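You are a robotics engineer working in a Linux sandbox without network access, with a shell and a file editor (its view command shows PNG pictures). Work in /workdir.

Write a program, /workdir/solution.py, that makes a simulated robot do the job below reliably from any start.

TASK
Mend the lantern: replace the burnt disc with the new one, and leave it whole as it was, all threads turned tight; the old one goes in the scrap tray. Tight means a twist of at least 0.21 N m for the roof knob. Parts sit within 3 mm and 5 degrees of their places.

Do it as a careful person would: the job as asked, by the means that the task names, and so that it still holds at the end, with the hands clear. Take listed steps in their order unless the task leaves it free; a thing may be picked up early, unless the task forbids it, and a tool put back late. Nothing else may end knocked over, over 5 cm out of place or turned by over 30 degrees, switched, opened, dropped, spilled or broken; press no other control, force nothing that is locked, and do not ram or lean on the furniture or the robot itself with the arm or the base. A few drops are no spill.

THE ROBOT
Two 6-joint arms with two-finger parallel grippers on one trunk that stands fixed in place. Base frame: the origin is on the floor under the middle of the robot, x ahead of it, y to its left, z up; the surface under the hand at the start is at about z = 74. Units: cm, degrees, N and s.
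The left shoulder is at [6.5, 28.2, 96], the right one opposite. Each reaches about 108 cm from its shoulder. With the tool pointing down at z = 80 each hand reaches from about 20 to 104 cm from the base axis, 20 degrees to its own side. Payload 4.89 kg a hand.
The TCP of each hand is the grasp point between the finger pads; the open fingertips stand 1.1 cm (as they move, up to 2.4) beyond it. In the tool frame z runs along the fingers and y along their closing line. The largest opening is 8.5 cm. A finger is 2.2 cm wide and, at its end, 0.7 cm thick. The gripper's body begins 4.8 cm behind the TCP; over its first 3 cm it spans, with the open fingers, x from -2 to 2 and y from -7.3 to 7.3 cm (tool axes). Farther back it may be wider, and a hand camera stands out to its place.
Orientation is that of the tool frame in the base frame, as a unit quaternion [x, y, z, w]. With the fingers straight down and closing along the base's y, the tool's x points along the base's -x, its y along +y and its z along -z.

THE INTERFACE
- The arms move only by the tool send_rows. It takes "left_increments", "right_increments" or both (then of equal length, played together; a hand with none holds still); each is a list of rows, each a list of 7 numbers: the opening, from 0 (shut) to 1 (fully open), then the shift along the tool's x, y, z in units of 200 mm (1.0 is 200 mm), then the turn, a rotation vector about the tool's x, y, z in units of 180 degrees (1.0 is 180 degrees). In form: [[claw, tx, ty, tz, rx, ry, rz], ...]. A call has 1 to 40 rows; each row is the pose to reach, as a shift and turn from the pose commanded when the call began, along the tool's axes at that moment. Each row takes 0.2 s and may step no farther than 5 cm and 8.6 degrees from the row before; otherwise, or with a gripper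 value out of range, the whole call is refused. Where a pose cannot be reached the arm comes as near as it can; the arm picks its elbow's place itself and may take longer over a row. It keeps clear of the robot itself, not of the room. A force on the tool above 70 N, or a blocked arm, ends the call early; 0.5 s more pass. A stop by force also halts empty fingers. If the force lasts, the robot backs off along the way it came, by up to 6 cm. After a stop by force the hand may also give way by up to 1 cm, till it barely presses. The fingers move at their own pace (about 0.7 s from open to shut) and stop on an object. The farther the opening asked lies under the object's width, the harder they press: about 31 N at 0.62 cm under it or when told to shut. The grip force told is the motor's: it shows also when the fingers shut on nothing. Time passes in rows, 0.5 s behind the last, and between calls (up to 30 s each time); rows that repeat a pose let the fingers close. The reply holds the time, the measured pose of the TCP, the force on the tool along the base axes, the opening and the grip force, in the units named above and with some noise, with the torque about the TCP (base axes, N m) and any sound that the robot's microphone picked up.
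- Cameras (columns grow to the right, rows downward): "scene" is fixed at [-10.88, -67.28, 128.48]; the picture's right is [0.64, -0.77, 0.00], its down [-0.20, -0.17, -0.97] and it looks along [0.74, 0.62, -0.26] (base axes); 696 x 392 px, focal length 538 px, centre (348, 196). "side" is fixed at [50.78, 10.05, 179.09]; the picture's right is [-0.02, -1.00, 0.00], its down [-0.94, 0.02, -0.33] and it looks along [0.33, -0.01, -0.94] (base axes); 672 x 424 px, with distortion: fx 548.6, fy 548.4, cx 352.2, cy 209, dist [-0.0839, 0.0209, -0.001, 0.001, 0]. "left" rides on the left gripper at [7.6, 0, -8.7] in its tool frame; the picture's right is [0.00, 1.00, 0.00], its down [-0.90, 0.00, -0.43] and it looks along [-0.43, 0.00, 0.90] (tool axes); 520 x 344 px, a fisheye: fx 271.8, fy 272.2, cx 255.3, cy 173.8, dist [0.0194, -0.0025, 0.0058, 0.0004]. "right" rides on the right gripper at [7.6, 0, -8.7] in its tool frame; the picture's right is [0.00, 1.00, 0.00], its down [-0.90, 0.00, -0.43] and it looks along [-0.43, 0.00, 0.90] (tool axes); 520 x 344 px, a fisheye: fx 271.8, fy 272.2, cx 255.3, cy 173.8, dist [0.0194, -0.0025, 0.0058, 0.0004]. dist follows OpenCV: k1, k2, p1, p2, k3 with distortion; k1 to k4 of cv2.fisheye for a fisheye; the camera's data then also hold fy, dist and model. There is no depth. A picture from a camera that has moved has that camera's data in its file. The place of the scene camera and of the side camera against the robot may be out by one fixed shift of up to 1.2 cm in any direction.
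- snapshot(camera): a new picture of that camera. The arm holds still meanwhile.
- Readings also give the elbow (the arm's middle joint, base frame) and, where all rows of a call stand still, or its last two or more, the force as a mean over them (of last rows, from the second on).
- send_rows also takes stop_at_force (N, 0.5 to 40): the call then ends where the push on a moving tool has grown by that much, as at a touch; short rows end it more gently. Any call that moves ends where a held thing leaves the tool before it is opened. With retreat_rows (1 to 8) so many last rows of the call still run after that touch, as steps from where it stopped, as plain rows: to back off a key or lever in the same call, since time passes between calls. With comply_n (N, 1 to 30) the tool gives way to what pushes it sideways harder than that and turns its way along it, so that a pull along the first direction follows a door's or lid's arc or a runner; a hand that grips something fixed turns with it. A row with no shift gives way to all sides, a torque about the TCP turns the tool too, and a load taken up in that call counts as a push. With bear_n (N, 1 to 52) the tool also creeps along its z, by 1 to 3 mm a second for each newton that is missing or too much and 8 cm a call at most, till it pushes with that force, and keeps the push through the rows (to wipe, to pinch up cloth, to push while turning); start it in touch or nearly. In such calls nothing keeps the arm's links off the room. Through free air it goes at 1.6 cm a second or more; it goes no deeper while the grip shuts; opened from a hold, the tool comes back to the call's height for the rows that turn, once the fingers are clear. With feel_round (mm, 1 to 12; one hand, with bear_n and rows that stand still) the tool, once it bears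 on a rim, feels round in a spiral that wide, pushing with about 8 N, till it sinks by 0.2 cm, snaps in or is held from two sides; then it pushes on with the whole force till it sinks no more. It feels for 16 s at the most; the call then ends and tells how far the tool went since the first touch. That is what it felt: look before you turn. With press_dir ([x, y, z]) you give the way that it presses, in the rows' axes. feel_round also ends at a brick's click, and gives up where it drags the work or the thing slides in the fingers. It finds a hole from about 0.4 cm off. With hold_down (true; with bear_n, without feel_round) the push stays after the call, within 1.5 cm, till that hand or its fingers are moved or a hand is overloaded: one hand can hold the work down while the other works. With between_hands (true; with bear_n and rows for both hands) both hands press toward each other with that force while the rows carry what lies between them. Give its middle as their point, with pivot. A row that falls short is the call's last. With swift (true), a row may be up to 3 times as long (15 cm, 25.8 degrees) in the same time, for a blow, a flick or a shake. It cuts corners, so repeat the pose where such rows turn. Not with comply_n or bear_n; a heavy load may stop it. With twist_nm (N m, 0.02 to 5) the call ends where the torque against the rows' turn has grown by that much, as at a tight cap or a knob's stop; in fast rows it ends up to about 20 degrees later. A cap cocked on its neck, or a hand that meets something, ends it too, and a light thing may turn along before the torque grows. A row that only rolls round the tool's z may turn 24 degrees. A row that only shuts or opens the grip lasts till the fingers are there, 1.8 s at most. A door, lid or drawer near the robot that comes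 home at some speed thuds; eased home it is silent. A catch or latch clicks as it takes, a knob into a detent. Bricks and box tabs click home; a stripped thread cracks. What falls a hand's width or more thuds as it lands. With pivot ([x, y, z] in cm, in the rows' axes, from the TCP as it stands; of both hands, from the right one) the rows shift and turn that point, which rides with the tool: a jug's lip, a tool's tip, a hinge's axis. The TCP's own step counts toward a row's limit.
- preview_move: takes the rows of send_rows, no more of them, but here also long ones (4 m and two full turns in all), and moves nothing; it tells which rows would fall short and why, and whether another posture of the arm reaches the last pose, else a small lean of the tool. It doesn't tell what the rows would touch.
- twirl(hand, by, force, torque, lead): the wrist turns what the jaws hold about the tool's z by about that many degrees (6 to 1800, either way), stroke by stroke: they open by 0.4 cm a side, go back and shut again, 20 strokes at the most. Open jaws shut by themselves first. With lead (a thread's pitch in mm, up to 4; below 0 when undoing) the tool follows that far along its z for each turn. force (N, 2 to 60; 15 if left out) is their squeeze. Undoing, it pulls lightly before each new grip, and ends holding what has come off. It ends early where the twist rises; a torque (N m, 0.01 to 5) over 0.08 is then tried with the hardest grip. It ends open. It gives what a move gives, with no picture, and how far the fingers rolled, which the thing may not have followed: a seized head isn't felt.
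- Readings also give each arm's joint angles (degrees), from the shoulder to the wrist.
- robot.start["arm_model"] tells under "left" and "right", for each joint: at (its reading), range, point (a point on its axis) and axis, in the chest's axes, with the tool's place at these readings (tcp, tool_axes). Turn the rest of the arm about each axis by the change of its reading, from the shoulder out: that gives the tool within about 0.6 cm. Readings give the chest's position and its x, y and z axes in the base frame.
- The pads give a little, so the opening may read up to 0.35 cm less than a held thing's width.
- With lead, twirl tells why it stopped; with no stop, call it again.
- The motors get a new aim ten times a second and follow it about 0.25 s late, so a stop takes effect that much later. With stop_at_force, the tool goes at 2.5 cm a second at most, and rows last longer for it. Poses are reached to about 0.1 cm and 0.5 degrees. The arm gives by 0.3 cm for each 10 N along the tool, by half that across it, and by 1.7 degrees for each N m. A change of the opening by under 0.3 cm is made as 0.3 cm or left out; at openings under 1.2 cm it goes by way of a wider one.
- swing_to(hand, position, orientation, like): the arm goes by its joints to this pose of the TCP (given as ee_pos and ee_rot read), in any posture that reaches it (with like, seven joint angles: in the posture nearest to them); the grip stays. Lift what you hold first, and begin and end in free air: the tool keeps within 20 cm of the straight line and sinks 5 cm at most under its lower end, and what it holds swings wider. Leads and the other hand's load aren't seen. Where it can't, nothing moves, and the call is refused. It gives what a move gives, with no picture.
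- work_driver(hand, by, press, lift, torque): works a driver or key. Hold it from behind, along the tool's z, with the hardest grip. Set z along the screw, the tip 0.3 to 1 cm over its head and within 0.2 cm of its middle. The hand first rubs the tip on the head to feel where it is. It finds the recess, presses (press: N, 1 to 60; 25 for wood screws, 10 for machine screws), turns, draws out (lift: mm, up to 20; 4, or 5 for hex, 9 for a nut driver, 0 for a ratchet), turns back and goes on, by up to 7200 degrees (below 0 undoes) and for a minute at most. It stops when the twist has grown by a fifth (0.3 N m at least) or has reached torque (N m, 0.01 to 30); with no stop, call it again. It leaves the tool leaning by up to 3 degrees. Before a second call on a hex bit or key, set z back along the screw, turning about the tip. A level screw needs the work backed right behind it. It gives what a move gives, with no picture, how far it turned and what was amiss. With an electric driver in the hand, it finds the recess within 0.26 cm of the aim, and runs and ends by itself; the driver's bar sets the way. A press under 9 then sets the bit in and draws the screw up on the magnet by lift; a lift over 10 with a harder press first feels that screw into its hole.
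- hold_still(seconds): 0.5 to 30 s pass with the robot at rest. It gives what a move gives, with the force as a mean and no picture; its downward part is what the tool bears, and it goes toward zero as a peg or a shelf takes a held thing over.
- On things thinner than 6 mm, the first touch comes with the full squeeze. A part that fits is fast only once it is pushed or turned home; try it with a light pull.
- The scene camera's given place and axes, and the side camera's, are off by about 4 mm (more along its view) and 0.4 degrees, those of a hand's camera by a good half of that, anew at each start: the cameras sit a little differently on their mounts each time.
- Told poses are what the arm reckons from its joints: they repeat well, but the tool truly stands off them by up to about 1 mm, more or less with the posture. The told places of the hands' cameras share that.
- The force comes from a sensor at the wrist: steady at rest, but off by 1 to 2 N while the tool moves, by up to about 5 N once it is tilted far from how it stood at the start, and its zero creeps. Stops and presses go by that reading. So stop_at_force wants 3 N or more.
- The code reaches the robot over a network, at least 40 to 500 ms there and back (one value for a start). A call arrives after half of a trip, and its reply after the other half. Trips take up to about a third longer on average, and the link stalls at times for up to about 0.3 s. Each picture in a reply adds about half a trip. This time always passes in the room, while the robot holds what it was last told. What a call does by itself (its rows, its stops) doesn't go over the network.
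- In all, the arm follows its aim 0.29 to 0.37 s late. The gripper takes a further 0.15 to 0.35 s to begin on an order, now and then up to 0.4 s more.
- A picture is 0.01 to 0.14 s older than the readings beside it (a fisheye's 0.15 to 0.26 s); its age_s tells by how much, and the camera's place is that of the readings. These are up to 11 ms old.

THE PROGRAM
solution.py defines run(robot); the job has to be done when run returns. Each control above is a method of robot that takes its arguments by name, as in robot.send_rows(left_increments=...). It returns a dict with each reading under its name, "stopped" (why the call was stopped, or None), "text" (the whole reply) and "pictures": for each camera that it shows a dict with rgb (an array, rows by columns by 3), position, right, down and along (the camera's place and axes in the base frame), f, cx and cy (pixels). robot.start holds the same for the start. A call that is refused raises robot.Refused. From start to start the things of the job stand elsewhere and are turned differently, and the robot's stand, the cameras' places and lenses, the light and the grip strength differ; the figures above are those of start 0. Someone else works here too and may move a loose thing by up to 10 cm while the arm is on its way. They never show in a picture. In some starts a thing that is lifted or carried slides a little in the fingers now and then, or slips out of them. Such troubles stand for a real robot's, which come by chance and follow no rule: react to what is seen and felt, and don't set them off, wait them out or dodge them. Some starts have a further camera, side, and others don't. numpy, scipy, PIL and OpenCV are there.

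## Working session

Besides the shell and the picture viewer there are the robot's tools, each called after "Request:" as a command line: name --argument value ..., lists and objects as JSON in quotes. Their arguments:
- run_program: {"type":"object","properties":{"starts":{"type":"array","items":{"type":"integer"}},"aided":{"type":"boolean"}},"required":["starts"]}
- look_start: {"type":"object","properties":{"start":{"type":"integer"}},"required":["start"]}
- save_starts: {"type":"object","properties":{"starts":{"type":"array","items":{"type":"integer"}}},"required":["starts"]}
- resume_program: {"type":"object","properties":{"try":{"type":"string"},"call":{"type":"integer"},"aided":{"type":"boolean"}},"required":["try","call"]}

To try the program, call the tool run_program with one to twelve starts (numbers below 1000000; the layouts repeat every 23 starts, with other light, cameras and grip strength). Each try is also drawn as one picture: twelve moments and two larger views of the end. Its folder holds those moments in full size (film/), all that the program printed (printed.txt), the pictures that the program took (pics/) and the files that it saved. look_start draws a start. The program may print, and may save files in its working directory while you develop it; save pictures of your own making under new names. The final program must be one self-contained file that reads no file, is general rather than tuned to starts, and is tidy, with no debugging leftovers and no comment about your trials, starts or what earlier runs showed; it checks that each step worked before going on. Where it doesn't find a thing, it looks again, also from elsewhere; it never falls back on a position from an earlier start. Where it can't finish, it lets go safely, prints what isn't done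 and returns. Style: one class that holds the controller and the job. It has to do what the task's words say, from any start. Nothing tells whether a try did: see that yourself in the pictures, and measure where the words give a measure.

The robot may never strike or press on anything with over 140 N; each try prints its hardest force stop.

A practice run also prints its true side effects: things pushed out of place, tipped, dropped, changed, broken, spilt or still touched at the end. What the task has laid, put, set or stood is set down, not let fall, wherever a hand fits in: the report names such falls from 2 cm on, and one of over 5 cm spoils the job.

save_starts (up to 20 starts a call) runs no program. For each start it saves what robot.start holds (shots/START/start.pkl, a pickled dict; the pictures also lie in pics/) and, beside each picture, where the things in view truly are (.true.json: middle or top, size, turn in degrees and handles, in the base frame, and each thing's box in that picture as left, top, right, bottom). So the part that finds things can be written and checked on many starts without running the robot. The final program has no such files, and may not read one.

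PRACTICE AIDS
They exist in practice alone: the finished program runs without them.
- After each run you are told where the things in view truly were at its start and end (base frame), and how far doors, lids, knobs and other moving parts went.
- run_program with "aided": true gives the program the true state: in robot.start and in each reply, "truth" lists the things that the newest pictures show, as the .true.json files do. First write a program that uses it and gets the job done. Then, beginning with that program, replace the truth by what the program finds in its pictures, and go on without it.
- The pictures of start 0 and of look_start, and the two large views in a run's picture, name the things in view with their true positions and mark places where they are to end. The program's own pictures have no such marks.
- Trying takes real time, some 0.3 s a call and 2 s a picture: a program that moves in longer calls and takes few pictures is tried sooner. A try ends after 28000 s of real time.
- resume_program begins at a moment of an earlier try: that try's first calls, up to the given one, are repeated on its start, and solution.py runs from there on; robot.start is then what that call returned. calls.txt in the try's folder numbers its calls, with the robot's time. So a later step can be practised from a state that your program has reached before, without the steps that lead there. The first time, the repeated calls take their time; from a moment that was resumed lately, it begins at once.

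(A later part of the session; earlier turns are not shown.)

View /workdir/runs/023_start22/film.png

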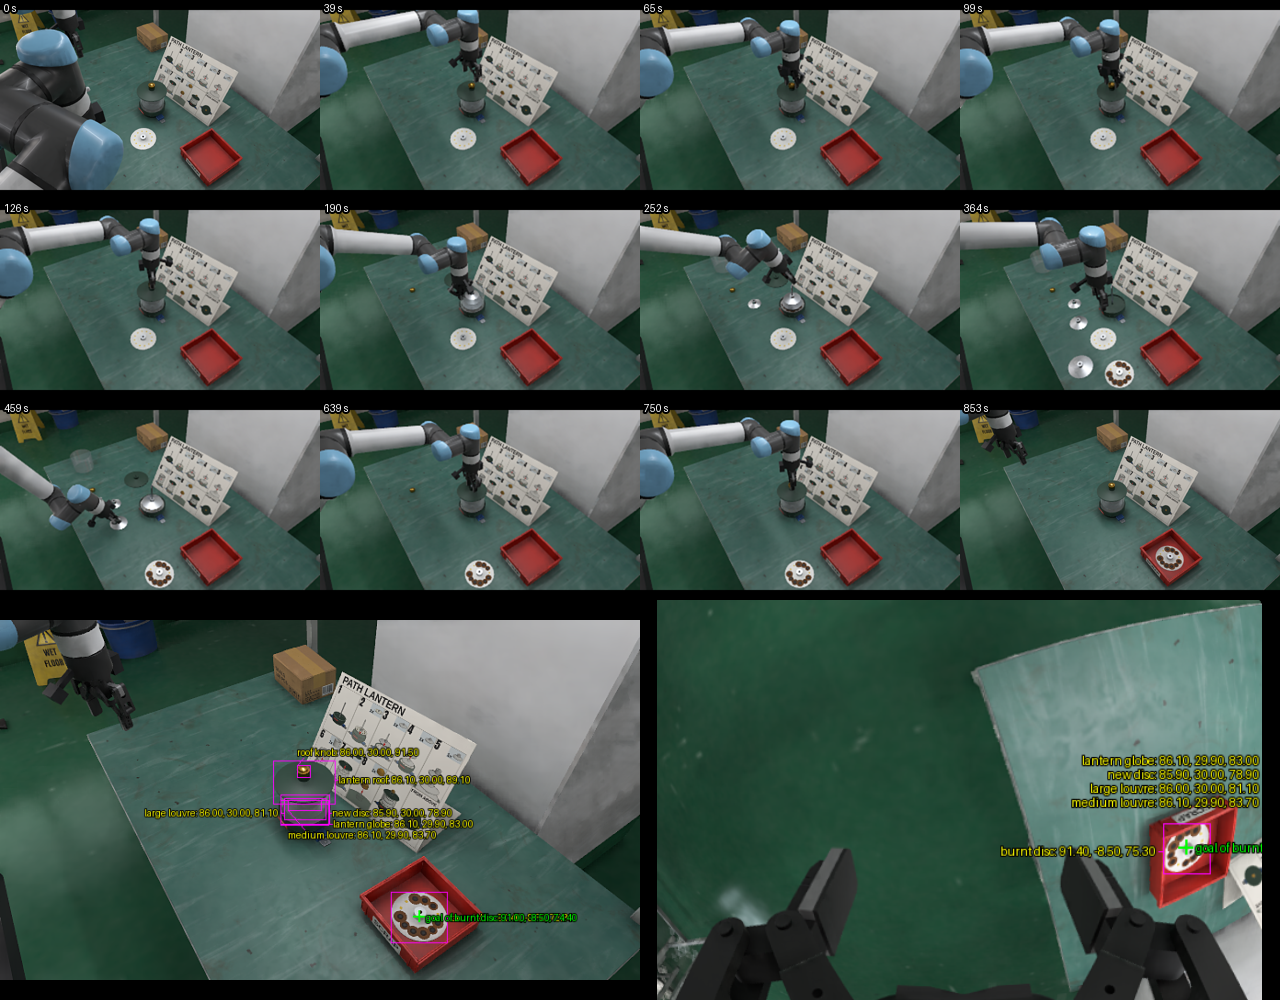

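```bash
cd /workdir && ls runs/023_start22/pics | grep png | tr '\n' ' '; echo; wc -l runs/023_start22/calls.txt; grep -n -i snapshot runs/023_start22/calls.txt | tail -40
```

```text
000_left.png 000_right.png 000_scene.png 000_side.png 005_left.png 008_left.png 010_left.png 013_left.png 016_left.png 019_left.png 021_left.png 024_left.png 073_left.png 086_left.png 099_left.png 111_left.png 123_left.png 135_left.png 147_left.png 154_left.png 157_left.png 163_left.png 167_left.png 170_left.png 174_left.png 179_left.png 186_left.png 189_left.png 192_left.png 198_left.png 204_left.png 208_left.png 211_left.png 215_left.png 217_left.png 220_left.png 222_left.png 224_left.png 227_left.png 233_left.png 237_left.png 240_left.png 244_left.png 249_left.png 253_left.png 257_left.png 260_left.png 265_left.png 270_left.png 273_left.png 275_left.png 277_left.png 279_left.png 282_left.png 288_left.png 310_left.png 313_left.png 315_left.png 319_right.png 321_right.png 323_right.png 326_right.png 331_right.png 338_right.png 340_right.png 
290 runs/023_start22/calls.txt
141:141 422.2 s snapshot
147:147 442.9 s snapshot
150:150 447.7 s snapshot
153:153 453.1 s snapshot
158:158 466.9 s snapshot
164:164 483.0 s snapshot
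167:167 487.8 s snapshot
170:170 493.3 s snapshot
174:174 503.6 s snapshot
176:176 508.8 s snapshot
178:178 513.5 s snapshot
180:180 520.7 s snapshot
182:182 525.1 s snapshot
185:185 538.8 s snapshot
190:190 553.0 s snapshot
194:194 564.1 s snapshot
197:197 571.6 s snapshot
200:200 577.3 s snapshot
205:205 593.9 s snapshot
209:209 605.5 s snapshot
212:212 611.3 s snapshot
215:215 616.6 s snapshot
220:220 631.0 s snapshot
224:224 640.1 s snapshot
227:227 646.0 s snapshot
229:229 651.2 s snapshot
231:231 658.5 s snapshot
233:233 663.0 s snapshot
236:236 667.3 s snapshot
241:241 684.3 s snapshot
261:261 780.7 s snapshot
264:264 786.7 s snapshot
266:266 789.4 s snapshot
269:269 800.5 s snapshot
271:271 807.8 s snapshot
273:273 812.2 s snapshot
276:276 816.9 s snapshot
281:281 830.3 s snapshot
287:287 845.5 s snapshot
289:289 847.6 s snapshot
```

```bash
cd /workdir && python3 -c "
from PIL import Image, ImageDraw
n=['217','220','224','227','233','237','240','253','270']
W=Image.new('RGB',(520*3,344*3))
for i,k in enumerate(n):
    im=Image.open(f'runs/023_start22/pics/{k}_left.png').convert('RGB').resize((520,344)); ImageDraw.Draw(im).text((4,4),k,fill='yellow'); W.paste(im,(520*(i%3),344*(i//3)))
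W.save('/tmp/check22.png')"
```

```text
(no output)
```

View /tmp/check22.png

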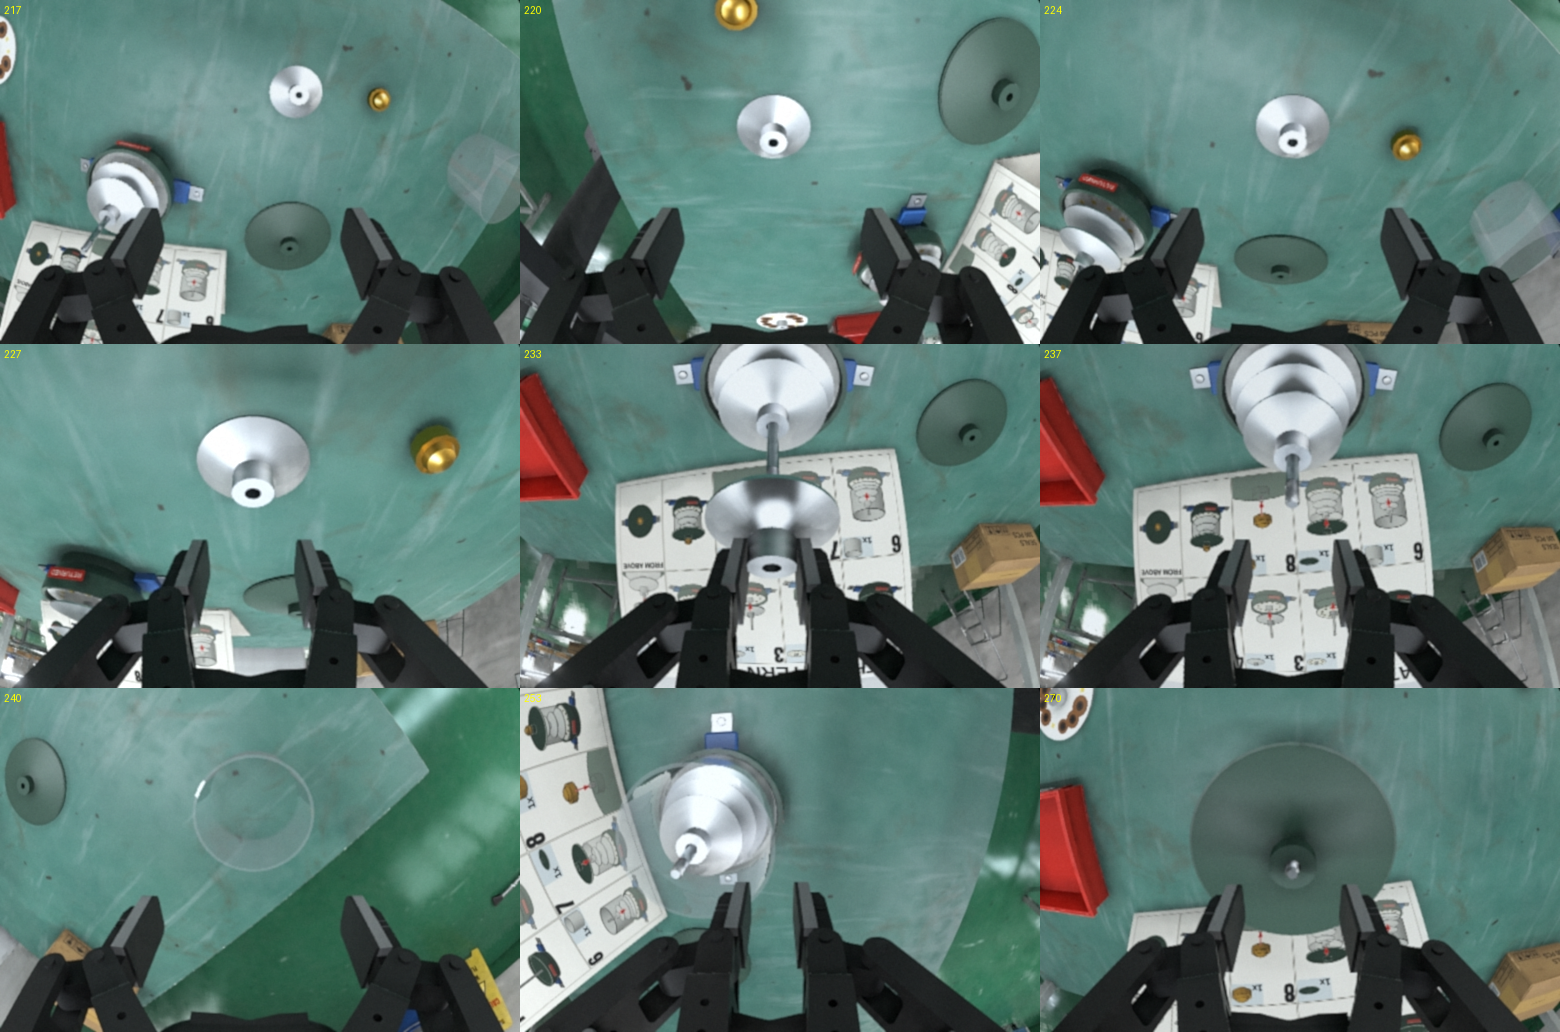

